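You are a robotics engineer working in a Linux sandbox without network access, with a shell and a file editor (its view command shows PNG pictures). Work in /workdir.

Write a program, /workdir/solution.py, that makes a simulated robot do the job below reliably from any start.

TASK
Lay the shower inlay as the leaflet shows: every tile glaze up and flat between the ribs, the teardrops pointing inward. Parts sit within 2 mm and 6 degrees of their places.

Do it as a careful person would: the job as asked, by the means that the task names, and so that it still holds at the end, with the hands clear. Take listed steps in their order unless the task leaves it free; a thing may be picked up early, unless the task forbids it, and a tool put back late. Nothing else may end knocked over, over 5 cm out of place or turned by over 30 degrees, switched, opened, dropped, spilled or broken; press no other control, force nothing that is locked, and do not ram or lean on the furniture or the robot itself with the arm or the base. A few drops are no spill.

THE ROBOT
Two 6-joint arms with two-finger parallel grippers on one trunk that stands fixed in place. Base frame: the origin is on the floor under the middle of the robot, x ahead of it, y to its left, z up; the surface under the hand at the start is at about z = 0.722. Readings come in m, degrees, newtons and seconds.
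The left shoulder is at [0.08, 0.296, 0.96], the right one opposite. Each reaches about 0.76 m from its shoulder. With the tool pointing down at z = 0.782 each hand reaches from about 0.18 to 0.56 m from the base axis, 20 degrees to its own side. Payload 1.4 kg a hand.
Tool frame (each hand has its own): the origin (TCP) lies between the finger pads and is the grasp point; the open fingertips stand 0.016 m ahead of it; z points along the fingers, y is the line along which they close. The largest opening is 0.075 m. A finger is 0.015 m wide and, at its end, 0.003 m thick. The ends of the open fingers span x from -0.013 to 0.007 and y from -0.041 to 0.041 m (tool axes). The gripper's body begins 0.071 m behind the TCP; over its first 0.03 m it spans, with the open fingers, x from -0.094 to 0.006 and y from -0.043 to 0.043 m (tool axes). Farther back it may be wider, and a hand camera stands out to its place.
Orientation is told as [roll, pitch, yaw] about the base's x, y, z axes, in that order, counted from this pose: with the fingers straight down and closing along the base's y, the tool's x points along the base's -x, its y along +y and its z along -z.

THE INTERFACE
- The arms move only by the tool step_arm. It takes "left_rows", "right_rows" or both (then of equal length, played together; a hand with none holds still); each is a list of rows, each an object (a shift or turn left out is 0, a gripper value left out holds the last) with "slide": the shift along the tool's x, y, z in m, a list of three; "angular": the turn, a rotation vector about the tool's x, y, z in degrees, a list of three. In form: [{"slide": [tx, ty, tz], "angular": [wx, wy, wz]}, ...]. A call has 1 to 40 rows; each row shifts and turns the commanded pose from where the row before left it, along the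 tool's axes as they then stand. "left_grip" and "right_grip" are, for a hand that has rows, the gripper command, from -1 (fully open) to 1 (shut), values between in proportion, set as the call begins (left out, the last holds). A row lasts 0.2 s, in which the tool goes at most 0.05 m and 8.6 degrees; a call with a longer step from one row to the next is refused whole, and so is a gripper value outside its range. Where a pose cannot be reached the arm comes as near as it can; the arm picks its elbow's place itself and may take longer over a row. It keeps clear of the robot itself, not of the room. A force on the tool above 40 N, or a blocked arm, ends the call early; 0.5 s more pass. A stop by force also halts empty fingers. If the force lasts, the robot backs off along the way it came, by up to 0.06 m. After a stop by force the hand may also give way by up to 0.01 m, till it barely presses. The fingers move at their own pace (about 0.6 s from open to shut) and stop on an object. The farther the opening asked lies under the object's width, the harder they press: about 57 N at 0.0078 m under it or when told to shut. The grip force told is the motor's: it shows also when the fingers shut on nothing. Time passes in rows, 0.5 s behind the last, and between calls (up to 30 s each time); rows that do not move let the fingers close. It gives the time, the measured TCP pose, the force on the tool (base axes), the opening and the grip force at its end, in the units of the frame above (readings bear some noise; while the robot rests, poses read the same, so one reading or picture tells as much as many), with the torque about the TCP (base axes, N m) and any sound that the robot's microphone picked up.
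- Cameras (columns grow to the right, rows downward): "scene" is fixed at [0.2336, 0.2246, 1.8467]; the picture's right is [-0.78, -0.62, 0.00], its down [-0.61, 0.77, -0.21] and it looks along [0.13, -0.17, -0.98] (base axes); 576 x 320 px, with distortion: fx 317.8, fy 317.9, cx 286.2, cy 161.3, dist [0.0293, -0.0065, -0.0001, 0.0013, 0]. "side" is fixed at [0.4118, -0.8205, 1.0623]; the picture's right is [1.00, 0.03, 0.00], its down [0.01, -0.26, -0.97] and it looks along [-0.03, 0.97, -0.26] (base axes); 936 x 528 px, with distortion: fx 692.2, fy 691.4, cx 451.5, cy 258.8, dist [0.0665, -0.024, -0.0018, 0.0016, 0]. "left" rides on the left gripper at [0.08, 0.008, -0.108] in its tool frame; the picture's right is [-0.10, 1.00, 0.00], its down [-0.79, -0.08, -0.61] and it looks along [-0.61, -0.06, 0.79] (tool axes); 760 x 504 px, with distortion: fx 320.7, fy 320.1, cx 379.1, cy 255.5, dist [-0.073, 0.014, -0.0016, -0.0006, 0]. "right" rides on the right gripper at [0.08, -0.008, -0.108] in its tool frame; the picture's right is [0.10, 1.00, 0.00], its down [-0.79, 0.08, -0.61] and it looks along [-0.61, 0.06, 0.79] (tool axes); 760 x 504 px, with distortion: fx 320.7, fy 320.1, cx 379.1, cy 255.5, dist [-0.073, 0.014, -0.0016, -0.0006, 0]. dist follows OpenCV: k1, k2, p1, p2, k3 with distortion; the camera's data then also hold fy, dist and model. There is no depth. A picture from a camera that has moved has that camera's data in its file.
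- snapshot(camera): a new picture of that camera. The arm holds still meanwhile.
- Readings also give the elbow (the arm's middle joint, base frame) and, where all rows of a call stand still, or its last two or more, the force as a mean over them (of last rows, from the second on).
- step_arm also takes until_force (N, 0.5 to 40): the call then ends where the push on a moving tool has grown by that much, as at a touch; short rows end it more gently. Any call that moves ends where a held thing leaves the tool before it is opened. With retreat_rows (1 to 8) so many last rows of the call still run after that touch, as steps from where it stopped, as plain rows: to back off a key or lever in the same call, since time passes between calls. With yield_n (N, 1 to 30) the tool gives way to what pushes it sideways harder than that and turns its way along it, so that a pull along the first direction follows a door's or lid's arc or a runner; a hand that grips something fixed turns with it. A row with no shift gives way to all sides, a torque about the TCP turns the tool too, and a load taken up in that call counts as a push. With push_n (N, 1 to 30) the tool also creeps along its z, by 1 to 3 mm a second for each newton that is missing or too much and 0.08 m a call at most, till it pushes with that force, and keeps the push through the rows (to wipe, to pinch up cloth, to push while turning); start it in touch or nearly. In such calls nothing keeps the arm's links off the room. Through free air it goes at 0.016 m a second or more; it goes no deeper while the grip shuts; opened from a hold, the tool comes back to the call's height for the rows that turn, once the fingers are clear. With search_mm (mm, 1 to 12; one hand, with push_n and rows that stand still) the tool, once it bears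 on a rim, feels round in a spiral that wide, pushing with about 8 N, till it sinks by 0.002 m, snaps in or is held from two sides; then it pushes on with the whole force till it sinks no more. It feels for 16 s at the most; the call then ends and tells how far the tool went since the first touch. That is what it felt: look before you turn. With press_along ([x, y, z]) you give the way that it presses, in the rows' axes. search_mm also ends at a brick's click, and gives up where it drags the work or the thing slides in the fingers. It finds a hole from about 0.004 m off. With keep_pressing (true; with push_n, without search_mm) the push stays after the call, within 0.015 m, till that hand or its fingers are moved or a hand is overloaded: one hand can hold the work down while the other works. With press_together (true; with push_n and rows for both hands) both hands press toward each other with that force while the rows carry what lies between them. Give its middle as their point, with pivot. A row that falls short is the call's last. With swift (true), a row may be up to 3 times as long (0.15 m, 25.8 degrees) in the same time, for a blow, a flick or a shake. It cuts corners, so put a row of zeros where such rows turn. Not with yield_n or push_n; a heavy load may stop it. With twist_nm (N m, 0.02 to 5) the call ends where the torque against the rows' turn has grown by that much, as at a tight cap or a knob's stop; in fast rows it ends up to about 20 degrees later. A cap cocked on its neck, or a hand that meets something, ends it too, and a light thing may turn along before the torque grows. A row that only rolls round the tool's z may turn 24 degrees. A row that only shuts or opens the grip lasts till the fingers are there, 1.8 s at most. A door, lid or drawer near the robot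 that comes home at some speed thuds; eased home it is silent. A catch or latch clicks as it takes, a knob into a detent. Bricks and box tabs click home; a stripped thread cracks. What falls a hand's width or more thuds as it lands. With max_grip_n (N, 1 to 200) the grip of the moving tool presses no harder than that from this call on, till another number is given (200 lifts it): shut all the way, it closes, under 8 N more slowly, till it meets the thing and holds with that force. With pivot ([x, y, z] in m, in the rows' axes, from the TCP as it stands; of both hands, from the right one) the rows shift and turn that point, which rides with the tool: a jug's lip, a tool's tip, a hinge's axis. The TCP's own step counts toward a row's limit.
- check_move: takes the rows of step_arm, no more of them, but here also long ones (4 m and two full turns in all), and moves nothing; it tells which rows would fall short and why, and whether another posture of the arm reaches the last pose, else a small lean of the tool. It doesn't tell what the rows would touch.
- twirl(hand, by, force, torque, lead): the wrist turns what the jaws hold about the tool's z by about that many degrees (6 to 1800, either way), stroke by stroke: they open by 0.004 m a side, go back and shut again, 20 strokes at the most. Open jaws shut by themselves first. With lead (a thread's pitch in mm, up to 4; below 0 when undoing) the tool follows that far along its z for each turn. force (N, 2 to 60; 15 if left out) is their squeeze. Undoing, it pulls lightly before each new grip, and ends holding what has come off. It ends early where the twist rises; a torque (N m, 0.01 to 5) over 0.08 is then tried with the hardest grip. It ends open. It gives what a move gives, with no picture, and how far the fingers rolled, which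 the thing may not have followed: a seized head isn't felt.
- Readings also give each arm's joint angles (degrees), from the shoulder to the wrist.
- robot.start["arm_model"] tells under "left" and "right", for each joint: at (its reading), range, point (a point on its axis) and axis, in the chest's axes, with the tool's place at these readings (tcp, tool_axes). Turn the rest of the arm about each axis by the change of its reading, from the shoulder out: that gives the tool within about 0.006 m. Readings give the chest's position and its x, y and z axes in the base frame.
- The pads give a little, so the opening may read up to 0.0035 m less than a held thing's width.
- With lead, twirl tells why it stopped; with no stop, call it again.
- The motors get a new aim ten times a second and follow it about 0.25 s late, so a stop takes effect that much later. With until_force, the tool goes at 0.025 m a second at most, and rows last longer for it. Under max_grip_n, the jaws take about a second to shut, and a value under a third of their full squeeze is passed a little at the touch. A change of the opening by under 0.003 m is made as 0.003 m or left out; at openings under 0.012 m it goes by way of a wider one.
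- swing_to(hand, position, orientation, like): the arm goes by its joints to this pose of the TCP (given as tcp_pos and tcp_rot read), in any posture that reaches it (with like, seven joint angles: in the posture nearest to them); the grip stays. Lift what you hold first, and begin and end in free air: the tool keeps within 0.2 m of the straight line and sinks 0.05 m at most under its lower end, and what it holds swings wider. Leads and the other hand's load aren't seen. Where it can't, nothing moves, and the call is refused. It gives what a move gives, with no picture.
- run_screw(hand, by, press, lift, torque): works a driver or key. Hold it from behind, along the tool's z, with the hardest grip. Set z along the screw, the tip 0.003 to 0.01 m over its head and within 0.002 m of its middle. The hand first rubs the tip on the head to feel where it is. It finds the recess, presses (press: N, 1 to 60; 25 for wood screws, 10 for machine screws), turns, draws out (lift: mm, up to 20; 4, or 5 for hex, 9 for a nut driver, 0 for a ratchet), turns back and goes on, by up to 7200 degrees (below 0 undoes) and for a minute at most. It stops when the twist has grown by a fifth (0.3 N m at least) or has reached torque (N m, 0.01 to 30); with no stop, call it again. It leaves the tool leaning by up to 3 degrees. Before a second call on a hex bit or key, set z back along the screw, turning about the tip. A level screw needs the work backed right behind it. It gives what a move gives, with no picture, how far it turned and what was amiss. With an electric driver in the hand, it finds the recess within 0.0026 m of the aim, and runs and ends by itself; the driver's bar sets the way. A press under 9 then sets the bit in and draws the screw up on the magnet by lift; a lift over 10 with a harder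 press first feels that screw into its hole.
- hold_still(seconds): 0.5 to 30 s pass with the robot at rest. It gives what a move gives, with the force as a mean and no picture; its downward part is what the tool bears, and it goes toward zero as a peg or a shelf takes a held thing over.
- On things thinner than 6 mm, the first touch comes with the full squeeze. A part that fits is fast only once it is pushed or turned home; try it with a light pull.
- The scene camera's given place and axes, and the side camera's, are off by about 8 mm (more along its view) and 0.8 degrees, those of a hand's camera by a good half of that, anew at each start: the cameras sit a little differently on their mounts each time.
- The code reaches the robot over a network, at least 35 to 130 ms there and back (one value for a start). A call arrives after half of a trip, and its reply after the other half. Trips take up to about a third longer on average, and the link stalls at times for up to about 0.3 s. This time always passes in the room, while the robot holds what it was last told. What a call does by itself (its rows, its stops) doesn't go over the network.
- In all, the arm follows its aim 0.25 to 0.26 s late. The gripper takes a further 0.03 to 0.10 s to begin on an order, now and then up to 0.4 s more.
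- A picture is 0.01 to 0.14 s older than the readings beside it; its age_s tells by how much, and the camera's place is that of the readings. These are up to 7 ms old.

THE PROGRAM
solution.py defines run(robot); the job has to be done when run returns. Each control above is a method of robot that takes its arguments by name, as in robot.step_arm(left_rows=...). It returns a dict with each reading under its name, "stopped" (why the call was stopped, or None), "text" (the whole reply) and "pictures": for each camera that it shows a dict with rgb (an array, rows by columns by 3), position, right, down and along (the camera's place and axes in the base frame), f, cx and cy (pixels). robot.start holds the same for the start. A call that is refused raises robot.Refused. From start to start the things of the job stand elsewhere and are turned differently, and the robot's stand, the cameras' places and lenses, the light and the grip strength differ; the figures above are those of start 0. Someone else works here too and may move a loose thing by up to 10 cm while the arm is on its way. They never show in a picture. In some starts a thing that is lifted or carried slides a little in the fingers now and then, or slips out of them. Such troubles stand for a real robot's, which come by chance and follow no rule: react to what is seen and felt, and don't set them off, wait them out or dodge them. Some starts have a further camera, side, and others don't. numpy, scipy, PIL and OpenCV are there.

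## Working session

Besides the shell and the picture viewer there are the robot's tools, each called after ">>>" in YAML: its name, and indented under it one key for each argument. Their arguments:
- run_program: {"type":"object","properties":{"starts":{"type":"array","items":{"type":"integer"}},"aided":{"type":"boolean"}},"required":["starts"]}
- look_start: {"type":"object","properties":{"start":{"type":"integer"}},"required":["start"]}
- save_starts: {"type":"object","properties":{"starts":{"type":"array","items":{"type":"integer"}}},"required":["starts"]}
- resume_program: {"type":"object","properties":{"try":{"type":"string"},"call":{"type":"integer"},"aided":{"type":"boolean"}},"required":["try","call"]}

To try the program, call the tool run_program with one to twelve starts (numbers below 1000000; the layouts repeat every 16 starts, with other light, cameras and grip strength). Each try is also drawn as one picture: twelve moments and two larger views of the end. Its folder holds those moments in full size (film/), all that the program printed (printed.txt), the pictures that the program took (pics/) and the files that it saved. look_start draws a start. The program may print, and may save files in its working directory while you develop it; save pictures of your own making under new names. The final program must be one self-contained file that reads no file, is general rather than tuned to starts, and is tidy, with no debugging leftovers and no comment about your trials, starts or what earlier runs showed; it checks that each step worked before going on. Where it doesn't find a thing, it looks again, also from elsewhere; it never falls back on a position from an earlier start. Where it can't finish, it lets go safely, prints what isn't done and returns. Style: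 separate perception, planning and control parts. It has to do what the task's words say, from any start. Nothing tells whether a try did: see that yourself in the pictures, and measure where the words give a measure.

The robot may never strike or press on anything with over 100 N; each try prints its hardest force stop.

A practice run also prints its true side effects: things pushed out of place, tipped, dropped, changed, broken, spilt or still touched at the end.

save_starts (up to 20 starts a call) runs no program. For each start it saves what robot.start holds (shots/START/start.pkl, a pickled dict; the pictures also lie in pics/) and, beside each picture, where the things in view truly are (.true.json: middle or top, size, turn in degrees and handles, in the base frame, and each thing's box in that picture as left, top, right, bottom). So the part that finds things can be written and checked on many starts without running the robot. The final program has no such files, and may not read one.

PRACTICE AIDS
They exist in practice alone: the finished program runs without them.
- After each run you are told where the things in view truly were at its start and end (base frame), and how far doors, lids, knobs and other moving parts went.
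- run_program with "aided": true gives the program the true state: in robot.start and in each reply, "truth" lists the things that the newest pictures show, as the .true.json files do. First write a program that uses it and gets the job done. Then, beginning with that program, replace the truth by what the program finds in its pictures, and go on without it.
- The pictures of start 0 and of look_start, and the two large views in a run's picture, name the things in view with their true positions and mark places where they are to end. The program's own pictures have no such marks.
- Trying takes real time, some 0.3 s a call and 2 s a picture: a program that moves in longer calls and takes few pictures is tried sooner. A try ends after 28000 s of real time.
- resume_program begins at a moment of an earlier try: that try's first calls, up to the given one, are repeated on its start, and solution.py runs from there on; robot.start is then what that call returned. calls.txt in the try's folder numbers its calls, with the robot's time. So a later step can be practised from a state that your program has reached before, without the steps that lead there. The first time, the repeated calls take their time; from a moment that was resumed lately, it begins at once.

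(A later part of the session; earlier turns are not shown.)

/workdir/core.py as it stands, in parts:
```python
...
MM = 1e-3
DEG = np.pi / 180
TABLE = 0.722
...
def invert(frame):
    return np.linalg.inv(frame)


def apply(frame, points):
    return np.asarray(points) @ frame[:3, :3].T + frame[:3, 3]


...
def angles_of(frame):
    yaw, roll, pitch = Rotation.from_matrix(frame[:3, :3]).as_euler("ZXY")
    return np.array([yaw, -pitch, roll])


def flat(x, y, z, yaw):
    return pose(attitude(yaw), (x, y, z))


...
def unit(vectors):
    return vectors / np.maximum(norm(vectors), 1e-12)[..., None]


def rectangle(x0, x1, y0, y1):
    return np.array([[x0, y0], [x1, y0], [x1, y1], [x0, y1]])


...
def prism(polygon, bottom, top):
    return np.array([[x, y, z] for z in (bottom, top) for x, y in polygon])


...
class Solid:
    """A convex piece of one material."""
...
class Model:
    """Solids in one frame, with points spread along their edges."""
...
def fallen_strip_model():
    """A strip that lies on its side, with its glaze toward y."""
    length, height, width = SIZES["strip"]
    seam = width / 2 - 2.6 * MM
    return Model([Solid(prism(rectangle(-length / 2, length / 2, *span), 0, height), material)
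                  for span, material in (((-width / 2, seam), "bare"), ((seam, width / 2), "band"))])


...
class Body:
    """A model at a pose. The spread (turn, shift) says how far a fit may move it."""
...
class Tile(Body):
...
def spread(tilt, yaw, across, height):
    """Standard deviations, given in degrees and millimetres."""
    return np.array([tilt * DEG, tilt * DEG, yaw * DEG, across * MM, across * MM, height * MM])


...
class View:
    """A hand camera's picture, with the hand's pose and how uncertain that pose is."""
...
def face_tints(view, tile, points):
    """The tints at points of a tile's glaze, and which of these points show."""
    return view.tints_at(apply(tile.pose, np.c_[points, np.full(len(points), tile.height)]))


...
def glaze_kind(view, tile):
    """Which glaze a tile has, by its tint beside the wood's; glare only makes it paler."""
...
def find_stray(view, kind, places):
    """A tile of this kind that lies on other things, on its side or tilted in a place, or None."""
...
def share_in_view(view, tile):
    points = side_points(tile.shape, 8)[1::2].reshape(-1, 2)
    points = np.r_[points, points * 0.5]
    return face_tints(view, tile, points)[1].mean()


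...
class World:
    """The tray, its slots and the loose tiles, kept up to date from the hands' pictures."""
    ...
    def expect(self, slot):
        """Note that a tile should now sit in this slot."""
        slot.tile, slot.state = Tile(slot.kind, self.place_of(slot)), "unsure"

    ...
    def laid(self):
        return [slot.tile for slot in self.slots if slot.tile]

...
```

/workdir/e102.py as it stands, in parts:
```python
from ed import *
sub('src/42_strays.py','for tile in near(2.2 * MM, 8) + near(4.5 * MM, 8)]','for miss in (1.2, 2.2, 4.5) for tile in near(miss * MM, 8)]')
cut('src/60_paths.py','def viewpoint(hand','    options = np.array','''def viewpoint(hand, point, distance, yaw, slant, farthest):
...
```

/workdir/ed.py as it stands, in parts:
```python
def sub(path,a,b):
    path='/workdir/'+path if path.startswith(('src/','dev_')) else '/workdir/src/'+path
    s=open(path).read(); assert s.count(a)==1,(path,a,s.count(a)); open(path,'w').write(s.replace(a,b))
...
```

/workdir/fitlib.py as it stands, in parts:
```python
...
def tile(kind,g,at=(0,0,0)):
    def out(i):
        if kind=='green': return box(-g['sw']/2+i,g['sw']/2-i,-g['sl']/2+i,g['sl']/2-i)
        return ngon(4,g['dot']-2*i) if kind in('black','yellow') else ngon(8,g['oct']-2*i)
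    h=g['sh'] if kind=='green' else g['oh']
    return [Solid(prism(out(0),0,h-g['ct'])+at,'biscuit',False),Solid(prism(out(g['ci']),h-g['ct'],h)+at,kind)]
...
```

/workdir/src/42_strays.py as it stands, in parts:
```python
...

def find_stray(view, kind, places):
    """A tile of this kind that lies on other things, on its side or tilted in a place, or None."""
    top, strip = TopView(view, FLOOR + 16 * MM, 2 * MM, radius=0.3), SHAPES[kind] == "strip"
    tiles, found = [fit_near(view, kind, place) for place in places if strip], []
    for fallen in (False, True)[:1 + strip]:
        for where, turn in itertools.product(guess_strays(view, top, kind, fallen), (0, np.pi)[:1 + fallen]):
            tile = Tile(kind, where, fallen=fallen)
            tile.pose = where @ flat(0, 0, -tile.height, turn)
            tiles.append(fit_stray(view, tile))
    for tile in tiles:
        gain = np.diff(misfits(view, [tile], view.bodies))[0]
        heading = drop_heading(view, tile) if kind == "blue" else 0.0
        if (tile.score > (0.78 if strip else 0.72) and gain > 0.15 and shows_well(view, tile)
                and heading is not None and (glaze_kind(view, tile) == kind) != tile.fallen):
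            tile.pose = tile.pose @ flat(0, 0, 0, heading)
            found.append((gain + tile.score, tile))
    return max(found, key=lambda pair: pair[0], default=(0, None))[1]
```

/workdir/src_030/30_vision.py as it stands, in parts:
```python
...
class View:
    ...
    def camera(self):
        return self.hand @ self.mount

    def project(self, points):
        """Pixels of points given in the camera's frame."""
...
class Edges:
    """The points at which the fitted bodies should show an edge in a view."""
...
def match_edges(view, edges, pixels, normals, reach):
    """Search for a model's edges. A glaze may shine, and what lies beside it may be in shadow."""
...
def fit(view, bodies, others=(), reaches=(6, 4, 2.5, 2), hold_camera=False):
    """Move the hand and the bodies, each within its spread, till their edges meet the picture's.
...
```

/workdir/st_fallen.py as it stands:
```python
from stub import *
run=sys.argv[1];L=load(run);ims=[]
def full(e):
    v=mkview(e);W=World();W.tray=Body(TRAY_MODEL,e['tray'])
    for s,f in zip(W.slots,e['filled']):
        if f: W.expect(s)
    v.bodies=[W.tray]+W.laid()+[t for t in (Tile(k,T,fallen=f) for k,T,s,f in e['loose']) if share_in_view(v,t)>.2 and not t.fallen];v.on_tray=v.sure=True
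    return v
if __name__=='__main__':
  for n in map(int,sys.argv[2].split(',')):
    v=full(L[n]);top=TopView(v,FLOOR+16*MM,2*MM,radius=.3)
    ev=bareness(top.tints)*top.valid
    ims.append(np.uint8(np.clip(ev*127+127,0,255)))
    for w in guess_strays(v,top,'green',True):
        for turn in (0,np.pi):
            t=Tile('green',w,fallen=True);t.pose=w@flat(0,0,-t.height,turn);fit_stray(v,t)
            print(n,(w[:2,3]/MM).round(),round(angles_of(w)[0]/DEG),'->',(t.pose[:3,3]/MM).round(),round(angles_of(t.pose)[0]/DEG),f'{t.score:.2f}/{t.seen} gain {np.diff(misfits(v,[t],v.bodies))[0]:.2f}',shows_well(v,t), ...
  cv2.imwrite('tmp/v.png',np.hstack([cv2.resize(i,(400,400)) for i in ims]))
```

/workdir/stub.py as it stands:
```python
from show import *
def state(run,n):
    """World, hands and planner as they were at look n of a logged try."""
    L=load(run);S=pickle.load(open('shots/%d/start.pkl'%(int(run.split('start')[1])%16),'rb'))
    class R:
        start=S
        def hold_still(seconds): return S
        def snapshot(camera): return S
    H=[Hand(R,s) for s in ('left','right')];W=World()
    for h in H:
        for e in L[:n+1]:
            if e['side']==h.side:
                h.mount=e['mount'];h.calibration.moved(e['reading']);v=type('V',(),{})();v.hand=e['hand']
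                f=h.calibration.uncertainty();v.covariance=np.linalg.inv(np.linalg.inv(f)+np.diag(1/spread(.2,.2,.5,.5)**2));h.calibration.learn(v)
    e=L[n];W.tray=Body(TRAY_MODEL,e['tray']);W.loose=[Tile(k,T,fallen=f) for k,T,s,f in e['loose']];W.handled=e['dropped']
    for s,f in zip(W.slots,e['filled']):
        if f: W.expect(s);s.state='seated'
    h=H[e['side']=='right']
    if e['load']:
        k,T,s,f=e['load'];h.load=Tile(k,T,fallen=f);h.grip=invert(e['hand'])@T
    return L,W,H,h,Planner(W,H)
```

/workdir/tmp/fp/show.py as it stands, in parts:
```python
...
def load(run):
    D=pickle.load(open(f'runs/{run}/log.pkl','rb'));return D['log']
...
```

View /workdir/tmp/v.png

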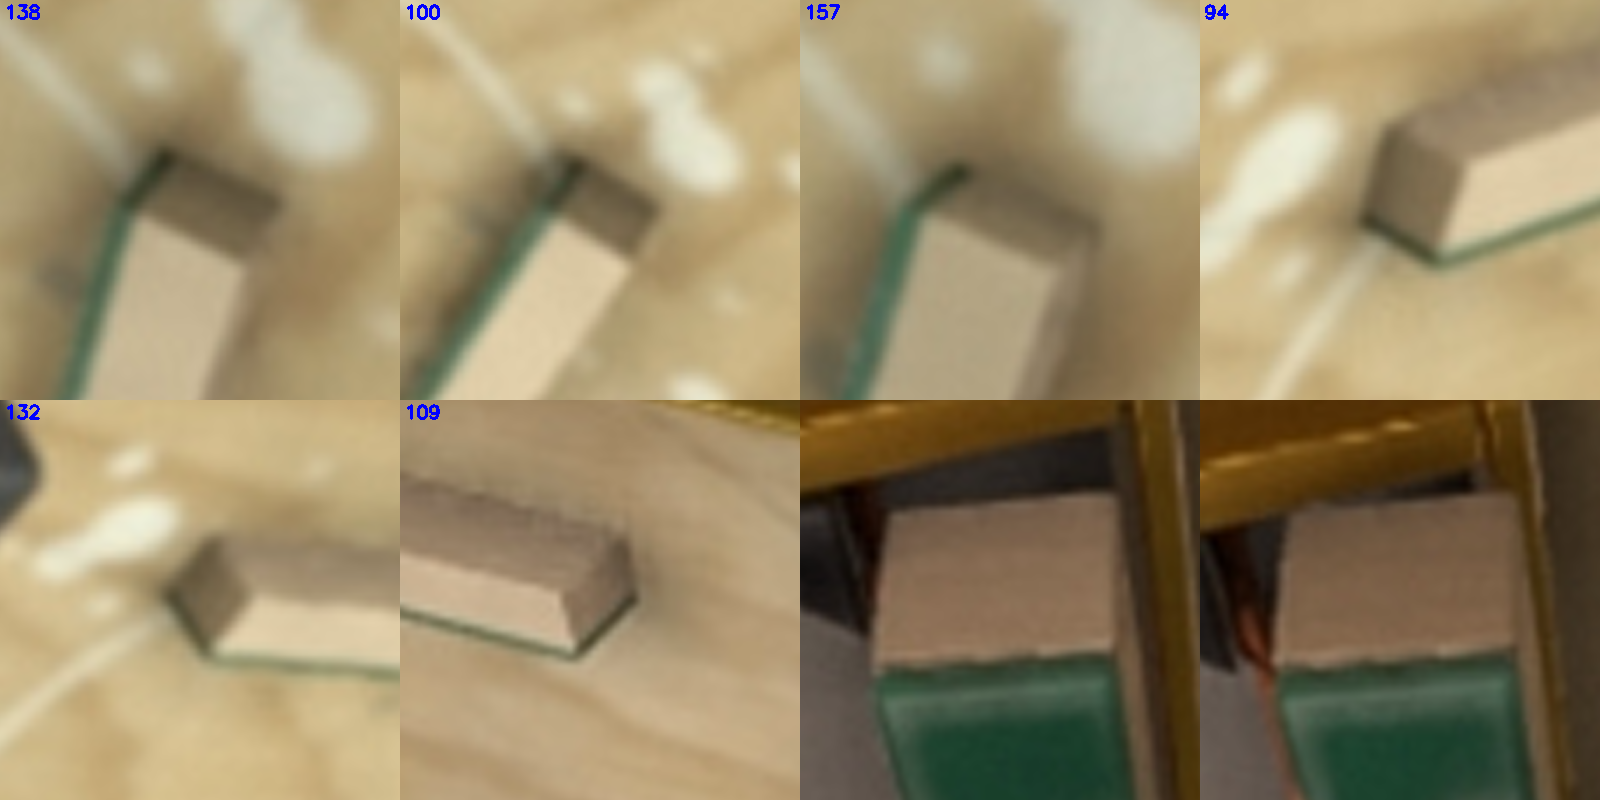

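```bash
cd /workdir && sed -n 129,208p src/30_vision.py; cat > st_f4.py <<'E'
from st_fallen import *
def per_edge(v,t):
    E=Edges(v,[t],v.bodies);pix=v.project(E.points);nr=unit(v.project(E.points+1e-5*E.tangents)-pix)@[[0,1],[-1,0]];nr*=np.sign((nr*E.outward).sum(1))[:,None]
    f,c=match_edges(v,E,pix,nr,4);loc=apply(invert(t.pose)@v.camera(),E.points);m=((f-pix)*nr).sum(1)
    for e in np.unique(E.edge):
        o=E.edge==e;print('   ',(loc[o].mean(0)/MM).round(1),o.sum(),'clar %.2f miss %.1f'%(c[o].mean(),np.median(m[o])))
if __name__=='__main__':
  for n in (92,93,96):
    v=full(L[n]);t=Tile('green',flat(.674,-.024,TABLE,-93*DEG),fallen=True);t.spread=spread(.1,2,2,.1);fit(v,[t],v.bodies,reaches=(4,3,2,2),hold_camera=True)
    print(n,t.score,(apply(invert(t.pose),v.camera()[:3,3])/MM).round());per_edge(v,t)
E
python st_f4.py 031_start8
```

```text
class Edges:
    """The points at which the fitted bodies should show an edge in a view."""

    STEP = 3.0
    PROBES = np.array([-1.6, -0.3, 0.5, 2.0])

    def __init__(self, view, fitted, others):
        bodies = list(fitted) + list(others)
        solids = solids_of(bodies, view.camera())
        first = np.cumsum([0] + [len(body.model.solids) for body in bodies])
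        rows = np.concatenate([self._outline(view, body.model, solids[first[k]][1], k, first[k])
                               for k, body in enumerate(fitted)])
        probes = rows[:, 6:8] + self.PROBES[:, None, None] * rows[:, 8:10] / view.focal[0]
        hit = first_hits(solids, probes.reshape(-1, 2))[0].reshape(4, -1)
        material = materials_of(solids, hit)
        rimmed = np.isin(material[1], GLAZES) & (hit[2] == hit[1] - 1)
        clean = ((hit[1] == rows[:, 11]) & (material[0] == material[1])
                 & (material[1] != material[2]) & ((material[2] == material[3]) | rimmed))
        rows = rows[clean]
        self.points, self.tangents, self.outward = rows[:, :3], rows[:, 3:6], rows[:, 8:10]
        self.owner, _, self.edge = rows[:, 10:].astype(int).T
        self.inside, self.outside = material[1::2, clean]

    def _outline(self, view, model, frame, owner, first):
        sight = invert(frame)[:3, 3] - model.points
        rim = np.flatnonzero((sight * model.left).sum(1) * (sight * model.right).sum(1) < 0)
        points = apply(frame, model.points[rim])
        tangents = model.tangents[rim] @ frame[:3, :3].T
        pixels = view.project(points)
        scale = norm(view.project(points + tangents * MM) - pixels) / MM + 1e-9
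        stride = np.clip(np.round(self.STEP / scale / model.SPACING), 1, 99)
        keep = ((points[:, 2] > 0.02) & view.is_free(pixels) & (model.rank[rim] % stride == 0)
                & (model.to_corner[rim] * scale > 1.8))
        rim, points, tangents = rim[keep], points[keep], tangents[keep]
        normal = np.cross(points, tangents)
        bulge = (model.left[rim] + model.right[rim]) @ frame[:3, :3].T
        outward = unit(normal[:, :2]) * np.sign((normal * bulge).sum(1))[:, None]
        return np.c_[points, tangents, points[:, :2] / points[:, 2:], outward,
                     np.full(len(rim), owner), first + model.solid[rim], model.edge[rim]]

    def place(self, frames, vectors, shifted=True):
        """Carry each point or direction by the frame of the body that it belongs to."""
        own = np.array(frames)[self.owner]
        return np.einsum("nij,nj->ni", own[:, :3, :3], vectors) + own[:, :3, 3] * shifted


def search_edges(view, pixels, normals, contrast, reach):
    """How far along each normal a step of the given colour contrast lies, and how clear it is."""
    steps = np.arange(-reach - 1.5, reach + 1.51, 0.5)
    line = pixels[:, None] + steps[:, None] * normals[:, None]
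    along = (normals @ [[0, 1], [-1, 0]])[:, None]
    profile = sum(pick_pixels(view.tones, line + k * along) for k in (-1, 0, 1)) / 3
    level = np.einsum("ntc,nc->nt", profile, unit(contrast))
    fall = level[:, :-4] - level[:, 4:]
    before, here, after = fall[:, :-2], fall[:, 1:-1], fall[:, 2:]
    steps = steps[3:-3]
    merit = here * (here >= before) * (here >= after) * np.exp(-0.5 * (steps / reach) ** 2)
    best = np.arange(len(pixels)), merit.argmax(1)
    bend = np.minimum(before[best] - 2 * here[best] + after[best], -1e-6)
    offset = steps[best[1]] + np.clip(0.25 * (before[best] - after[best]) / bend, -0.5, 0.5)
    clarity = np.clip((here[best] / np.maximum(norm(contrast), 30) - 0.08) / 0.22, 0, 1)
    return offset, clarity * (merit.max(1) > 0)


def match_edges(view, edges, pixels, normals, reach):
    """Search for a model's edges. A glaze may shine, and what lies beside it may be in shadow."""
    inside, outside = TONES[edges.inside], TONES[edges.outside]
    glazed, on_wood = np.isin(edges.inside, GLAZES), edges.outside == MATERIALS.index("wood")
    within, beyond = pick_pixels(view.tones, pixels + np.multiply.outer((-reach - 1.5, reach + 1.5), normals))
    inside[glazed] = within[glazed]
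    outside[glazed & on_wood] *= np.clip(beyond[:, :1] / outside[:, :1], 0.2, 1.4)[glazed & on_wood]
    offset, clarity = search_edges(view, pixels, normals, inside - outside, reach)
    near = np.flatnonzero(glazed & ~on_wood)
    if len(near):
        shadow, depth = search_edges(view, pixels[near], normals[near], (inside - outside / 4)[near], reach)
        better = (depth > clarity[near] + 0.3) | (depth > 0.7) & (np.abs(shadow) < np.abs(offset[near]) - 0.5)
        offset[near[better]], clarity[near[better]] = shadow[better], depth[better]
    return pixels + offset[:, None] * normals, clarity


92 0.638153678104514 [   8. -103.  160.]
    [-112.5   -8.     7.1] 5 clar 0.43 miss -1.3
    [-26.4  -8.    0. ] 97 clar 0.32 miss -0.6
    [-9.5  5.4 14.2] 83 clar 1.00 miss -0.2
    [-8.2  8.  14.2] 83 clar 1.00 miss -0.1
93 0.5600651747794583 [   6. -141.  166.]
    [-112.5   -8.     4.5] 3 clar 0.30 miss -1.5
    [18.5 -8.   0. ] 132 clar 0.30 miss -1.0
    [112.5  -8.    7.1] 5 clar 0.23 miss -0.9
    [112.5  -0.6  14.2] 4 clar 0.59 miss 0.2
    [51.4  5.4 14.2] 95 clar 1.00 miss -0.4
    [51.6  8.  14.2] 94 clar 1.00 miss -0.3
96 0.604127974104783 [ -77. -184.  212.]
    [15.9 -8.   0. ] 80 clar 0.11 miss -1.7
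    [112.5  -8.    7.1] 3 clar 0.33 miss -2.6
    [112.5  -0.6  14.2] 4 clar 0.68 miss -0.2
    [16.8  5.4 14.2] 83 clar 1.00 miss -0.2
    [17.9  8.  14.2] 84 clar 1.00 miss -0.1
```

```bash
cd /workdir && cp core.py core_old.py && cat > e103.py <<'E'
from ed import *
sub('src/20_models.py','''    return Model([Solid(prism(rectangle(-length / 2, length / 2, *span), 0, height), material)
                  for span, material in (((-width / 2, seam), "bare"), ((seam, width / 2), "band"))])
''','''    body, band = (rectangle(-length / 2, length / 2, *span)
                  for span in ((-width / 2, seam), (seam, width / 2)))
    return Model([Solid(prism(body, 0, height - 0.2 * MM), "biscuit", False),
                  Solid(prism(band, 0, height), "band"),
                  Solid(prism(body, height - 0.2 * MM, height), "bare")])
''')
E
PYTHONPATH=. python e103.py && python build.py && grep -l 'green!' runs/*/log.txt | tr '\n' ' ' && python st_fallen.py 031_start8 92,93,96,98 && grep -n GLAZES src/*.py | head -3
```

```text
runs/021_start47/log.txt runs/023_start36/log.txt runs/025_start32/log.txt runs/025_start34/log.txt runs/025_start41/log.txt runs/025_start42/log.txt runs/027_start32/log.txt runs/027_start34/log.txt runs/027_start41/log.txt runs/027_start42/log.txt runs/031_start8/log.txt 92 [660. -36.] 87 -> [670. -37. 722.] 87 0.35/376 gain 0.78 False None
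92 [660. -36.] 87 -> [673. -37. 722.] -93 0.95/265 gain 0.75 False None
92 [662.   4.] 87 -> [673.   8. 722.] 87 0.46/394 gain 0.86 True None
92 [662.   4.] 87 -> [675.   8. 722.] -93 1.00/267 gain 0.78 True None
92 [664.  40.] 87 -> [675.  48. 722.] 86 0.41/396 gain 0.85 True None
92 [664.  40.] 87 -> [678.  47. 722.] -93 0.86/264 gain 0.78 False None
93 [655. -13.] 90 -> [671. -23. 722.] 87 0.38/515 gain 1.08 True None
93 [655. -13.] 90 -> [673. -27. 722.] -93 0.81/340 gain 0.98 True None
93 [653. -41.] 90 -> [671. -23. 722.] 87 0.38/515 gain 1.08 True None
93 [653. -41.] 90 -> [673. -27. 722.] -93 0.81/340 gain 0.98 True None
96 [658.  -9.] 87 -> [671. -23. 722.] 87 0.58/339 gain 1.39 True None
96 [658.  -9.] 87 -> [673. -23. 722.] -93 0.94/255 gain 1.31 True None
src/30_vision.py:7:GLAZES = [MATERIALS.index(kind) for kind in SHAPES]
src/30_vision.py:144:        rimmed = np.isin(material[1], GLAZES) & (hit[2] == hit[1] - 1)
src/30_vision.py:196:    glazed, on_wood = np.isin(edges.inside, GLAZES), edges.outside == MATERIALS.index("wood")
```

```bash
cd /workdir && cat > st_f5.py <<'E'
import sys,glob,pickle,importlib,numpy as np,cv2
M=importlib.import_module(sys.argv[1])
out={}
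for run in ['025_start32','025_start34','025_start41','025_start42','027_start32','027_start34','027_start41','027_start42','031_start8']:
    L=pickle.load(open(f'runs/{run}/log.pkl','rb'))['log']
    for n,e in enumerate(L):
        F=[(T,False) for k,T,s,f in e['loose'] if f]+([(e['load'][1],True)] if e['load'] and e['load'][3] else [])
        for T,held in F:
            d=dict(e);d['rgb']=cv2.imdecode(e['rgb'],1);v=M.View(d,e['hand'],e['cov'],e['mount'],e['opening'])
            t=M.Tile('green',T,fallen=True);t.spread=M.spread(.5,2,2,.5)
            if M.share_in_view(v,t)<.25: continue
            W=M.World();W.tray=M.Body(M.TRAY_MODEL,e['tray']);v.on_tray=v.sure=True
            for s,f in zip(W.slots,e['filled']):
                if f: W.expect(s)
            v.bodies=[W.tray]+W.laid()+[x for x in (M.Tile(k,T2) for k,T2,s,f in e['loose'] if not f) if M.share_in_view(v,x)>.2]
            M.fit(v,[t],v.bodies,reaches=(4,3,2,2),hold_camera=True)
            st=None if held else M.find_stray(v,'green',[])
            out[run,n]=(held,t.score,(M.invert(T)@t.pose)[1:3,3]*1e3,st and (st.fallen,(M.invert(T)@st.pose)[:2,3]*1e3,M.angles_of(M.invert(T)@st.pose)[0]/M.DEG))
pickle.dump(out,open(f'tmp/f5_{sys.argv[1]}.pkl','wb'))
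E
(python st_f5.py core & python st_f5.py core_old & wait); python - <<'E'
import pickle,numpy as np
a,b=(pickle.load(open(f'/workdir/tmp/f5_{m}.pkl','rb')) for m in ('core_old','core'))
f=lambda s:'-' if not s else f"{'F' if s[0] else 'UP'}({s[1][0]:.0f},{s[1][1]:.0f},{s[2]:.0f})"
for k in a: print(k[0][:3],k[0][9:],k[1],'H' if a[k][0] else '',f'{a[k][1]:.2f}>{b[k][1]:.2f}',np.round(b[k][2]-a[k][2],1),f(a[k][3]),f(b[k][3]),end=' | ')
E
```

```text
025 32 13  0.96>0.97 [-0. -0.] F(0,0,0) F(-0,0,0) | 025 32 14  0.91>0.93 [ 0.6 -0.1] - - | 025 32 15  0.94>0.95 [ 0.7 -0.2] - - | 025 32 16  0.93>0.95 [ 0.5 -0.2] - - | 025 32 17  0.92>0.94 [ 0.5 -0.2] - - | 025 32 26  0.96>0.96 [-0. -0.] F(-0,-0,0) - | 025 32 27  0.93>0.96 [ 0. -0.] - - | 025 32 28  0.91>0.95 [ 0. -0.] - F(-2,0,0) | 025 32 29 H 0.88>0.91 [ 0. -0.] - - | 025 32 30 H 0.89>0.92 [ 0. -0.] - - | 025 32 31 H 0.88>0.91 [ 0. -0.] - - | 025 32 33  0.87>0.87 [-0. -0.] F(0,-0,-0) F(0,-0,0) | 025 32 34  0.95>0.95 [-0. -0.] - F(-1,-3,-180) | 025 32 35  0.90>0.94 [0.  0.1] - F(-1,-0,0) | 025 32 36  0.87>0.90 [0.1 0.1] - - | 025 32 37 H 0.86>0.89 [ 0. -0.] - - | 025 32 38 H 0.90>0.93 [ 0. -0.] - - | 025 32 39 H 0.89>0.92 [ 0. -0.] - - | 025 32 43  0.94>0.97 [0. 0.] - F(-1,-0,-0) | 025 32 44  0.73>0.91 [-0. -0.] - F(-0,-0,0) | 025 32 47  0.94>0.84 [0.2 0.1] F(-0,0,0) F(-1,1,0) | 025 32 48  0.73>0.70 [ 0.1 -0.1] - F(-4,0,0) | 025 32 49  0.63>0.84 [-0. -0.] - - | 025 32 50  0.70>0.87 [-0. -0.] - - | 025 32 51 H 0.87>0.80 [-0. -0.] - - | 025 32 52 H 0.92>0.80 [-0. -0.] - - | 025 32 53 H 0.86>0.79 [-0. -0.] - - | 025 32 55  0.99>0.99 [-0.4  0.2] F(0,0,-0) F(-0,-0,0) | 025 32 56  0.95>0.95 [-0. -0.] F(-0,-0,0) F(-1,-0,0) | 025 32 57  0.90>0.93 [-0. -0.] - F(-2,-0,0) | 025 32 58  0.90>0.93 [0. 0.] - F(-1,0,0) | 025 32 59 H 0.89>0.91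 [ 0. -0.] - - | 025 32 60 H 0.89>0.92 [-0. -0.] - - | 025 32 61 H 0.89>0.92 [-0. -0.] - - | 025 32 68  0.93>0.93 [0. 0.] F(-0,0,-0) F(-0,0,-0) | 025 32 69  0.94>0.79 [0. 0.] - - | 025 32 70  0.64>0.76 [0. 0.] - - | 025 32 71  0.52>0.68 [0. 0.] - - | 025 32 72 H 0.93>0.81 [0.1 0. ] - - | 025 32 73 H 0.90>0.80 [-0.   0.1] - - | 025 32 74 H 0.93>0.80 [0.  0.1] - - | 025 34 11  0.99>0.79 [0.7 0.2] F(0,0,0) F(1,1,-0) | 025 34 20  1.00>1.00 [-0.  -0.1] F(0,0,0) F(0,0,-0) | 025 34 32  0.86>0.94 [-0.  0.] F(-1,1,-0) F(-1,1,-0) | 025 34 33  0.86>0.90 [ 0. -0.] - - | 025 34 34  0.86>0.90 [-0. -0.] - - | 025 34 35 H 0.96>0.98 [-0.  0.] - - | 025 34 36 H 0.95>0.95 [-0. -0.] - - | 025 34 37 H 0.89>0.96 [-0. -0.] - - | 025 34 44  0.93>0.94 [-0.  0.] F(0,-0,-0) F(-0,-0,-0) | 025 34 45  0.62>0.68 [-0.1  0. ] - F(-2,-0,-0) | 025 34 46  0.73>0.79 [0.1 0.2] - - | 025 34 47  0.72>0.77 [0.1 0.1] - - | 025 34 49  0.94>0.78 [-0.8  0.3] F(-0,-0,-0) F(-0,-1,-0) | 025 34 50  0.64>0.75 [0. 0.] - - | 025 34 51  0.76>0.84 [-0.  0.] - - | 025 34 52  0.75>0.84 [-0.  0.] - - | 025 34 54  0.83>0.79 [ 0.2 -0.1] F(0,-0,-0) - | 025 34 55  0.99>0.99 [0. 0.] F(0,0,-0) F(0,0,-0) | 025 34 56  0.99>0.99 [ 0. -0.] F(0,0,-0) F(0,0,0) | 025 34 57  0.99>0.99 [-0.  0.] F(0,-0,0) F(0,-0,0) | 025 34 58 H 0.98>0.98 [-0.  0.] - - | 025 34 59 H 0.99>0.99 [-0.  0.] - - | 025 34 60 H 0.98>0.98 [ 0. -0.] - - | 025 34 67  1.00>1.00 [-1.4  0.5] F(-0,0,-0) F(-1,-1,-0) | 025 34 68  1.00>0.97 [ 0. -0.] - F(-3,-0,-0) | 025 34 69  0.67>0.61 [ 0.  -0.1] - - | 025 34 70  0.77>0.62 [-0.  0.] - - | 025 34 71  0.78>0.62 [-0. -0.] - - | 025 34 72  0.84>0.60 [ 0.  -0.1] - - | 025 34 73 H 0.97>1.00 [ 0. -0.] - - | 025 34 74 H 0.94>1.00 [ 0. -0.] - - | 025 34 75 H 0.93>0.98 [ 0. -0.] - - | 025 41 34  0.89>0.87 [ 0. -0.] F(-0,-0,0) F(0,0,0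) | 025 41 52  0.94>0.94 [-0.1  0.1] F(-0,-0,0) F(0,-0,0) | 025 41 53  0.78>0.97 [-0. -0.] F(7,0,0) - | 025 41 54  0.94>0.97 [-0.  -0.1] F(-0,-0,-0) F(0,0,0) | 025 41 55  0.76>0.91 [-0.  0.] - F(-0,0,0) | 025 41 56  0.79>0.92 [-0. -0.] F(1,0,-0) F(-0,0,-0) | 025 41 57  0.77>0.93 [-0. -0.] - F(-0,0,0) | 025 41 58 H 0.82>0.91 [-0. -0.] - - | 025 41 59 H 0.83>0.95 [-0. -0.] - - | 025 41 60 H 0.83>0.91 [-0. -0.] - - | 025 41 62  0.96>0.99 [-1.   0.4] F(0,-0,0) F(-1,-1,0) | 025 41 63  0.95>0.71 [-0. -0.] - - | 025 41 64  0.86>0.86 [-0. -0.] F(-0,-0,-0) F(-0,-0,-0) | 025 41 65  0.95>0.70 [-0. -0.] - - | 025 41 69  0.92>0.81 [0.5 0.1] F(0,0,-0) F(-1,1,0) | 025 41 70  0.75>0.93 [-0.  -0.1] F(4,0,0) - | 025 41 71  0.96>0.97 [-0.1 -0. ] F(0,0,0) F(-0,0,0) | 025 41 72  0.99>0.99 [-0.  0.] - F(-4,0,0) | 025 41 73  0.72>0.96 [0. 0.] - F(-0,0,0) | 025 41 74  0.68>0.68 [-0.  0.] - F(-1,0,0) | 025 41 75 H 0.95>0.94 [-0. -0.] - - | 025 41 76 H 0.95>0.94 [-0. -0.] - - | 025 41 77 H 0.91>0.94 [-0. -0.] - - | 025 41 78 H 0.94>0.94 [-0. -0.] - - | 025 41 85  0.78>0.78 [-0.  0.] F(-0,0,0) F(-0,0,0) | 025 41 86  0.76>0.77 [-0. -0.] - - | 025 41 87  0.47>0.50 [ 0. -0.] - - | 025 41 88  0.45>0.49 [-0.  0.] - - | 025 41 89  0.81>0.81 [0.1 0. ] F(0,0,-0) F(1,0,-0) | 025 41 90  0.77>0.61 [0. 0.] - - | 025 41 91  0.65>0.47 [-0. -0.] - - | 025 42 14  0.88>0.87 [0. 0.] F(0,-0,0) F(-0,-0,0) | 025 42 26  1.00>1.00 [-0.  0.] F(-0,0,0) F(-0,0,0) | 025 42 27  1.00>1.00 [0. 0.] F(0,0,0) F(-0,0,0) | 025 42 28  0.99>0.99 [ 0. -0.] F(-0,0,0) F(-1,0,0) | 025 42 29 H 0.98>1.00 [ 0. -0.] - - | 025 42 30 H 1.00>1.00 [0. 0.] - - | 025 42 31 H 0.99>0.99 [0. 0.] - - | 025 42 32 H 0.98>0.99 [0. 0.] - - | 025 42 47  0.95>0.96 [-0.1  0. ] F(0,-0,0) F(-0,0,0) | 025 42 48  0.83>0.95 [-0.  0.] F(-0,0,0) F(-0,0,0) | 025 42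 49  0.71>0.91 [-0. -0.] - - | 025 42 50  0.81>0.95 [-0. -0.] - - | 025 42 51 H 0.83>0.90 [-0. -0.] - - | 025 42 52 H 0.84>0.94 [-0. -0.] - - | 025 42 53 H 0.84>0.97 [-0. -0.] - - | 027 32 11  0.97>0.96 [ 0.1 -0.1] F(-1,0,0) F(-1,0,0) | 027 32 12  0.92>0.93 [ 0.5 -0.2] - - | 027 32 13  0.93>0.95 [ 0.5 -0.2] - - | 027 32 14  0.94>0.96 [ 0.5 -0.2] - - | 027 32 23  0.96>0.96 [-0. -0.] - F(-1,-0,0) | 027 32 24  0.92>0.96 [ 0. -0.] - F(-1,-0,0) | 027 32 25  0.91>0.95 [0. 0.] F(-0,-0,0) F(-1,-0,0) | 027 32 26 H 0.88>0.91 [-0. -0.] - - | 027 32 27 H 0.89>0.92 [-0. -0.] - - | 027 32 28 H 0.87>0.91 [-0. -0.] - - | 027 32 31  0.92>0.92 [-0.1  0.2] F(-10,0,0) F(-0,0,-0) | 027 32 32  0.94>0.96 [-0. -0.] - F(-1,-3,-180) | 027 32 33  0.88>0.91 [ 0. -0.] F(-0,0,0) F(-1,0,0) | 027 32 34  0.86>0.89 [ 0. -0.] F(-0,0,0) F(-1,0,0) | 027 32 35 H 0.89>0.91 [-0. -0.] - - | 027 32 36 H 0.89>0.92 [-0. -0.] - - | 027 32 37 H 0.89>0.92 [ 0. -0.] - - | 027 32 44  0.92>0.99 [-1.2  0.6] F(0,-0,-0) F(1,-1,-0) | 027 32 45  0.82>0.92 [ 0.1 -0.1] - - | 027 32 46  0.85>0.93 [ 0. -0.] - - | 027 32 47  0.73>0.84 [ 0. -0.] - - | 027 32 48 H 0.58>0.64 [ 0.  -0.1] - - | 027 32 49 H 0.60>0.67 [ 0.  -0.1] - - | 027 32 50 H 0.57>0.65 [ 0.1 -0. ] - - | 027 32 51 H 0.59>0.68 [ 0.1 -0. ] - - | 027 34 17  0.86>0.86 [0. 0.] F(0,-0,-0) F(0,-0,-0) | 027 34 28  0.86>1.00 [-0.1  0. ] F(0,-0,0) F(1,-0,0) | 027 34 29  0.50>0.50 [-0.1  0.1] - F(12,3,0) | 027 34 30  0.61>0.49 [-0.2  0.1] - - | 027 34 31  0.57>0.46 [-0.2  0.2] - - | 027 34 35  1.00>1.00 [-0.  0.] F(-0,-0,-0) F(-0,-0,0) | 027 34 37  0.84>0.84 [-1.2  0.4] F(-33,-0,0) F(-33,-1,0) | 027 34 38  0.27>0.28 [-0.3  0.1] - - | 027 34 39  0.92>0.89 [-0.1  0. ] F(-0,0,0) F(-0,-0,-0) | 027 34 40  0.61>0.71 [-0.2  0.3] - - | 027 34 41  0.64>0.73 [-0.6  1. ] - - | 027 34 42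  0.53>0.67 [-0.1  0.2] - - | 027 34 43 H 0.77>0.75 [ 0. -0.] - - | 027 34 44 H 0.78>0.76 [-0.1  0. ] - - | 027 34 45 H 0.79>0.76 [-0.1  0. ] - - | 027 34 46 H 0.78>0.77 [ 0. -0.] - - | 027 34 48  0.97>0.90 [ 0.1 -0. ] F(-0,-0,0) F(-0,0,-0) | 027 34 49  0.99>0.98 [ 0. -0.] F(-1,0,-0) F(-1,0,-0) | 027 34 50  0.95>0.96 [-0.  -0.1] F(-2,1,-0) F(-1,1,-0) | 027 34 51  0.96>0.99 [-0.1 -0.1] F(-2,1,-0) F(-1,1,-0) | 027 34 52  0.94>0.94 [-0. -0.] F(-2,1,-0) F(-1,1,-0) | 027 34 53 H 0.80>0.90 [ 0. -0.] - - | 027 34 54 H 0.78>0.86 [-0. -0.] - - | 027 34 55 H 0.79>0.86 [ 0. -0.] - - | 027 34 56 H 0.74>0.81 [-0. -0.] - - | 027 34 57 H 0.77>0.86 [-0.  0.] - - | 027 34 58  0.55>1.00 [1.4 0.4] - - | 027 34 59  1.00>1.00 [-1.7  0.5] F(-1,0,0) F(-1,-1,0) | 027 34 60  0.99>0.99 [-0.8  0.3] F(0,0,0) F(-0,-1,-0) | 027 34 62  0.69>0.91 [-0.2  0. ] - F(0,-0,0) | 027 34 65  0.97>0.97 [-0.   0.1] F(0,-0,0) F(0,-0,-0) | 027 34 66  0.98>0.98 [0.1 0.1] - F(1,-0,0) | 027 34 67  0.97>0.97 [0.1 0.4] F(0,0,0) F(0,-0,0) | 027 34 68  0.96>0.94 [0.1 0. ] F(0,-0,0) F(1,0,-0) | 027 34 69 H 0.91>0.98 [-0. -0.] - - | 027 34 70 H 0.97>0.96 [-0. -0.] - - | 027 34 71 H 0.97>0.97 [ 0. -0.] - - | 027 34 72 H 0.95>0.96 [ 0. -0.] - - | 027 34 73 H 0.97>0.97 [ 0. -0.] - - | 027 34 90  0.84>0.96 [-0.  -0.1] F(-0,-0,0) F(0,0,-0) | 027 34 91  0.95>0.99 [0.  0.1] F(-0,-0,0) F(1,-0,0) | 027 34 92  0.96>0.93 [0.  0.1] F(1,-0,0) F(1,-0,0) | 027 34 93  0.92>0.76 [0.1 0. ] - F(2,-0,0) | 027 34 94 H 0.95>0.79 [-0. -0.] - - | 027 34 95 H 0.95>0.79 [ 0. -0.] - - | 027 34 96 H 0.95>0.79 [ 0. -0.] - - | 027 34 97 H 0.94>0.78 [-0. -0.] - - | 027 34 104  0.96>0.91 [0. 0.] F(0,-0,-0) F(0,0,0) | 027 34 105  0.95>0.97 [-0.  0.] F(-0,-0,0) F(-0,-0,0) | 027 34 106  0.93>0.88 [-0.  0.] - - | 027 34 107  0.89>0.86 [-0.  0.] - - | 027 34 108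 H 0.78>0.83 [-0. -0.] - - | 027 34 109 H 0.77>0.80 [-0. -0.] - - | 027 34 110 H 0.79>0.86 [-0. -0.] - - | 027 41 18  0.94>0.98 [-0.2 -0. ] F(-0,0,-0) F(-0,0,0) | 027 41 23  0.86>0.87 [ 0. -0.] - - | 027 41 24  0.87>0.88 [ 0.1 -0. ] - - | 027 41 25  0.90>0.92 [ 0.1 -0.1] - - | 027 41 26  0.87>0.88 [ 0.1 -0.1] - - | 027 41 27  0.81>0.82 [-0. -0.] - - | 027 41 28  0.95>0.96 [ 0.1 -0.1] - - | 027 41 30  0.94>0.70 [-0. -0.] - - | 027 41 31  0.91>0.70 [ 0. -0.] - - | 027 41 32  0.78>0.64 [ 0. -0.] - F(-3,0,0) | 027 41 33  0.87>0.72 [ 0. -0.] - - | 027 41 34  0.82>0.74 [ 0. -0.] - - | 027 41 35 H 0.76>0.68 [ 0. -0.] - - | 027 41 36 H 0.81>0.72 [ 0. -0.] - - | 027 41 37 H 0.81>0.72 [ 0. -0.] - - | 027 41 45  0.98>0.98 [ 0.1 -0. ] F(24,0,-0) - | 027 41 47  0.91>0.81 [ 0.5 -0.4] F(0,0,0) - | 027 41 48  0.96>0.72 [ 0. -0.] - F(-4,0,0) | 027 41 49  0.88>0.70 [ 0. -0.] - - | 027 41 50  0.88>0.67 [ 0. -0.] - - | 027 41 51 H 0.83>0.72 [ 0. -0.] - - | 027 41 52 H 0.83>0.75 [ 0. -0.] - - | 027 41 53 H 0.82>0.67 [ 0. -0.] - - | 027 42 13  0.90>0.90 [ 0. -0.] F(0,-0,-0) F(0,-0,0) | 027 42 24  0.74>0.97 [ 0. -0.] - F(1,0,0) | 027 42 25  0.72>0.91 [-0. -0.] - - | 027 42 26  0.71>0.84 [-0. -0.] - - | 027 42 27 H 0.77>0.88 [-0. -0.] - - | 027 42 28 H 0.77>0.84 [-0. -0.] - - | 027 42 29 H 0.77>0.90 [-0. -0.] - - | 027 42 88  0.96>0.97 [0. 0.] F(-0,-0,0) F(-0,0,-0) | 027 42 89  0.77>0.96 [ 0.1 -0. ] - - | 027 42 90  0.79>0.88 [0.1 0. ] - - | 027 42 91  0.73>0.83 [0.3 0.1] - - | 027 42 92 H 0.65>0.55 [-0. -0.] - - | 027 42 93 H 0.73>0.67 [-0.  0.] - - | 027 42 94 H 0.75>0.64 [-0.  0.] - - | 031 8 82  0.80>0.85 [-0.  0.] F(-0,-0,0) F(0,-3,180) | 031 8 83  0.55>0.69 [0.2 0. ] - - | 031 8 84  0.76>1.00 [-0. -0.] - - | 031 8 89  1.00>1.00 [-0. -0.] - F(-14,13,-180) | 031 8 90  0.93>0.93 [0. 0.] - -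 | 031 8 91  0.87>0.87 [-0. -0.] - - | 031 8 253  0.94>0.93 [-1.2  0.5] F(-0,0,-0) F(-1,-1,0) | 031 8 268  0.56>0.93 [-0.5  0. ] - F(-0,-1,0) | 031 8 272  0.45>0.93 [-2.8 -0.3] - - | 031 8 273  0.10>1.00 [-4.2 -0.6] - - | 031 8 274  0.11>1.00 [-4.6 -0.7] - - | 031 8 275  0.11>1.00 [-4.3 -0.7] - - | 031 8 276  0.11>1.00 [-4.2 -0.6] - - | 031 8 277  0.11>1.00 [-4.2 -0.6] - - | 031 8 278  0.10>1.00 [-4.2 -0.6] - - | 031 8 279  0.12>1.00 [-4.5 -0.7] - - | 031 8 280  0.49>0.98 [-2.1 -0.1] - - | 031 8 288  0.68>1.00 [-0.4  0. ] - - | 031 8 289  0.75>0.74 [ 0. -0.] - - | 031 8 290  0.63>0.90 [-0.3  0.1] - - | 031 8 291  0.68>0.99 [-0.3  0.1] - - | 031 8 292  0.44>0.96 [-0.8  0. ] - - | 031 8 293  0.43>0.93 [-0.8 -0. ] - - | 031 8 294  0.41>0.93 [-0.7  0. ] - - | 031 8 295  0.44>0.94 [-0.8  0. ] - - | 031 8 296  0.46>0.97 [-0.7 -0. ] - - | 031 8 297  0.44>0.92 [-0.9  0. ] - - | 031 8 298  0.42>0.91 [-0.9  0. ] - - | 031 8 299  0.37>0.91 [-0.9 -0. ] - - | 031 8 300  0.46>0.87 [-1.1  0.1] - - | 031 8 301  0.44>0.96 [-0.9  0. ] - - | 031 8 302  0.16>1.00 [-2.4 -0.2] - - | 031 8 304  0.28>0.83 [-6.1 -0.5] - - | 031 8 305  0.18>0.76 [-2.2 -0.2] - - | 031 8 306  0.28>0.77 [-5.4 -0.6] - - | 031 8 307  0.17>0.71 [-4.9 -0.6] - - | 031 8 318  0.48>0.79 [-1.3  0.1] - - | 031 8 319  0.43>0.81 [-1.3  0.1] - - | 031 8 320  0.37>0.79 [-1. -0.] - - | 031 8 321  0.41>0.85 [-1.6  0.1] - - | 031 8 322  0.41>0.82 [-1.3  0. ] - - | 031 8 323  0.49>0.83 [-0.9  0. ] - F(-2,-1,-0) | 031 8 328  0.65>0.97 [-0.6  0.1] - - | 031 8 329  0.66>1.00 [-0.7  0.1] - - | 031 8 330  0.62>0.98 [-0.9  0.1] - - | 031 8 331  0.74>1.00 [-0.6  0.1] - - | 031 8 332  0.63>1.00 [-0.7  0. ] - - | 031 8 337  0.64>1.00 [-0.6  0.1] - - | 031 8 338  0.69>1.00 [-0.7  0.1] - - | 031 8 339  0.71>1.00 [-1.   0.2] - - | 031 8 340  0.70>1.00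 [-0.8  0.1] - - | 031 8 341  0.71>1.00 [-0.9  0.1] - - | 031 8 342  0.69>1.00 [-0.8  0.1] - - | 031 8 343  0.54>0.91 [-0.7  0.1] - - | 031 8 344  0.63>1.00 [-0.5  0. ] - - | 031 8 348  0.73>1.00 [-1.4  0.2] - F(-18,-1,0) | 031 8 349  0.73>1.00 [-1.4  0.3] - F(-7,-1,0) | 031 8 350  0.73>1.00 [-1.6  0.3] - F(11,-1,0) | 031 8 351  0.72>1.00 [-1.5  0.3] - F(-14,-1,0) | 031 8 352  0.69>1.00 [-1.1  0.2] - F(-0,-1,0) | 031 8 353  0.73>1.00 [-1.5  0.3] - F(-17,-1,0) | 031 8 354  0.72>1.00 [-1.5  0.3] - F(-21,-1,0) | 031 8 355  0.73>1.00 [-1.6  0.3] - F(-13,-1,0) | 031 8 356  0.73>1.00 [-1.2  0.2] - F(17,-1,0) | 031 8 383  0.30>0.86 [-1.1 -0.1] - - | 031 8 385  0.71>1.00 [-0.6  0. ] - - | 031 8 386  0.44>0.92 [-1. -0.] - - | 031 8 394  0.02>1.00 [-2.3 -0.2] - - | 031 8 396  0.64>1.00 [-0.5  0. ] - - | 031 8 397  0.53>0.99 [-1.  0.] - - | 031 8 398  0.62>0.99 [-0.9  0.1] - - | 031 8 399  0.51>0.98 [-1.3  0.1] - - | 031 8 400  0.50>0.95 [-2.3 -0.1] - - | 031 8 401  0.66>0.98 [-1.5  0.1] - - | 031 8 402  0.65>0.98 [-1.5  0. ] - - | 031 8 403  0.59>0.88 [-1.8  0. ] - - | 031 8 404  0.57>0.97 [-1.8  0. ] - - | 031 8 405  0.64>0.97 [-1.5 -0. ] - - | 031 8 406  0.65>0.89 [-1.9  0. ] - - | 031 8 407  0.64>0.99 [-1.6  0. ] - - | 031 8 408  0.58>0.99 [-2.  0.] - - | 031 8 409  0.43>0.90 [-1.8  0. ] - - | 031 8 410  0.65>0.96 [-1.4 -0. ] - - | 031 8 411  0.53>0.94 [-1.6  0. ] - - | 031 8 412  0.64>0.96 [-1.5  0. ] - - | 031 8 413  0.61>0.97 [-1.1 -0. ] - - | 031 8 414  0.65>0.98 [-1.4  0. ] - - | 031 8 415  0.53>0.91 [-1.4  0. ] - - | 031 8 416  0.66>0.95 [-1.9  0. ] - - | 031 8 417  0.59>0.97 [-1.4  0. ] - - | 031 8 418  0.56>0.91 [-2.  0.] - - | 031 8 419  0.40>0.82 [-1.9  0. ] - - | 031 8 420  0.40>0.92 [-2.6  0.1] - - | 031 8 421  0.58>0.94 [-1.6  0. ] - - | 031 8 422  0.52>0.98 [-1.2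  0.1] - - | 031 8 423  0.67>0.98 [-0.5  0. ] - F(0,-1,0) | 031 8 424  0.62>1.00 [-0.3  0.1] - - | 031 8 425  0.42>1.00 [-2.  -0.1] - - | 031 8 426  0.18>0.95 [-2.1 -0.2] - - | 031 8 427  0.08>0.95 [-2.1 -0.3] - - | 031 8 428  0.08>0.89 [-2.  -0.2] - - | 031 8 429  0.36>0.97 [-1.5 -0.1] - - | 031 8 430  0.63>0.99 [-0.6  0.1] - F(0,-1,0) | 031 8 431  0.64>0.98 [-0.4  0.1] - F(0,-1,0) | 031 8 432  0.40>0.99 [-1.4 -0.1] - - | 031 8 433  0.13>0.93 [-2.  -0.2] - - | 031 8 434  0.06>0.87 [-2.1 -0.2] - - | 031 8 435  0.38>0.98 [-1.8 -0.1] - - | 031 8 436  0.63>1.00 [-0.5  0.1] - F(0,-1,0) | 031 8 437  0.63>0.99 [-0.4  0.1] - F(-0,-1,0) | 031 8 438  0.40>1.00 [-1.6 -0.1] - - | 031 8 439  0.07>0.87 [-2.  -0.2] - - | 031 8 440  0.06>0.89 [-1.9 -0.2] - - | 031 8 441  0.37>0.96 [-1.5 -0.1] - - | 031 8 442  0.61>0.97 [-0.5  0.1] - F(-0,-1,0) | 031 8 443  0.62>0.99 [-0.5  0.1] - F(-1,-1,0) | 031 8 444  0.42>1.00 [-1.8 -0.1] - - | 031 8 445  0.08>0.90 [-2.  -0.2] - - | 031 8 446  0.14>0.92 [-1.9 -0.2] - - | 031 8 447  0.43>1.00 [-1.8 -0.1] - - | 031 8 448  0.65>1.00 [-0.8  0.2] - F(0,-1,0) | 031 8 449  0.61>0.93 [-0.4  0.1] - F(0,-1,0) | 031 8 450  0.43>0.96 [-1.5 -0.1] - - | 031 8 451  0.09>0.94 [-2.1 -0.2] - - | 031 8 452  0.10>0.98 [-2.1 -0.3] - - | 031 8 453  0.21>1.00 [-2.7 -0.3] - - | 031 8 454  0.60>0.98 [-0.4  0.1] - - | 031 8 455  0.05>1.00 [-1.9 -0.2] - - | 031 8 456  0.63>0.98 [-0.6  0. ] - F(1,-2,0) | 031 8 457  0.59>0.99 [-0.5  0. ] - - | 031 8 459  0.57>1.00 [-0.9 -0. ] - - | 031 8 460  0.63>0.93 [-0.9 -0. ] - - | 031 8 465  0.40>0.91 [-1. -0.] - - | 031 8 467  0.16>1.00 [-2.4 -0.2] - - | 
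```

```bash
cd /workdir && grep -n "def face_tints" -A6 src/*.py | cut -d- -f3-; cat > e104.py <<'E'
from ed import *
sub('src/42_strays.py','''def find_stray(view, kind, places):''','''def glaze_fits(view, tile):
    """Whether a tile's glaze shows where it should: on top or, for a fallen strip, along one edge."""
    on_top = glaze_kind(view, tile) == tile.kind
    if not tile.fallen:
        return on_top
    line = np.linspace([-0.45 * tile.length, 6.7 * MM], [0.45 * tile.length, 6.7 * MM], 40)
    (glazed, shows), (bare, also) = (face_tints(view, tile, line * [1, side]) for side in (1, -1))
    return not on_top and ((glazed - bare)[shows & also, 0] < -0.1).sum() > 0.5 * (shows & also).sum()


def find_stray(view, kind, places):''')
sub('src/42_strays.py','''                and heading is not None and (glaze_kind(view, tile) == kind) != tile.fallen):''','''                and heading is not None and glaze_fits(view, tile)):''')
E
PYTHONPATH=. python e104.py && python build.py && cp tmp/f5_core.pkl tmp/f5_mid.pkl && python st_f5.py core; python - <<'E'
import pickle,numpy as np
from collections import Counter
for m in ('core_old','mid','core'):
    a=pickle.load(open(f'/workdir/tmp/f5_{m}.pkl','rb'))
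    print(m,Counter('none' if not v[3] else 'up' if not v[3][0] else 'wrong' if abs(v[3][2])>90 else 'slid' if abs(v[3][1][0])>8 else 'ok' for v in a.values() if not v[0]))
E
```

```text
src/40_detect.py:101:def face_tints(view, tile, points):
    """The tints at points of a tile's glaze, and which of these points show."""
    return view.tints_at(apply(tile.pose, np.c_[points, np.full(len(points), tile.height)]))


def circle(radius, count=48):
    angle = np.linspace(0, 2 * np.pi, count, endpoint=False)
core_old Counter({'none': 220, 'ok': 65, 'slid': 3})
mid Counter({'none': 179, 'ok': 96, 'slid': 9, 'wrong': 4})
core Counter({'none': 181, 'ok': 96, 'slid': 9, 'wrong': 2})
```

```bash
cd /workdir && python - <<'E'
import pickle,numpy as np
a=pickle.load(open(f'/workdir/tmp/f5_core.pkl','rb'))
print([(k,v[3]) for k,v in a.items() if v[3] and abs(v[3][2])>90])
E
python show.py 031_start8 82,89 Fn; python st_fallen.py 031_start8 82,89 >tmp/o.txt; cat tmp/o.txt | head -20;  python show.py 031_start8 82,89 F
```

```text
[(('031_start8', 82), (True, array([ 0.10706947, -2.81572246]), np.float64(179.94737750953908))), (('031_start8', 89), (True, array([-14.27285108,  12.69694099]), np.float64(-179.90628540167933)))]
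82 [615.  61.] 87 -> [623.  54. 722.] 88 0.92/353 gain 1.05 True None
82 [615.  61.] 87 -> [626.  54. 722.] -92 0.96/311 gain 1.41 True None
89 [612.  43.] 87 -> [607.  39. 743.] 88 0.67/370 gain 0.47 True None
89 [612.  43.] 87 -> [609.  39. 743.] -92 1.00/291 gain 0.91 True None
89 [616. 113.] 87 -> [607.  39. 743.] 88 0.67/370 gain 0.47 True None
89 [616. 113.] 87 -> [610.  51. 743.] -92 0.79/305 gain 0.83 True None
```

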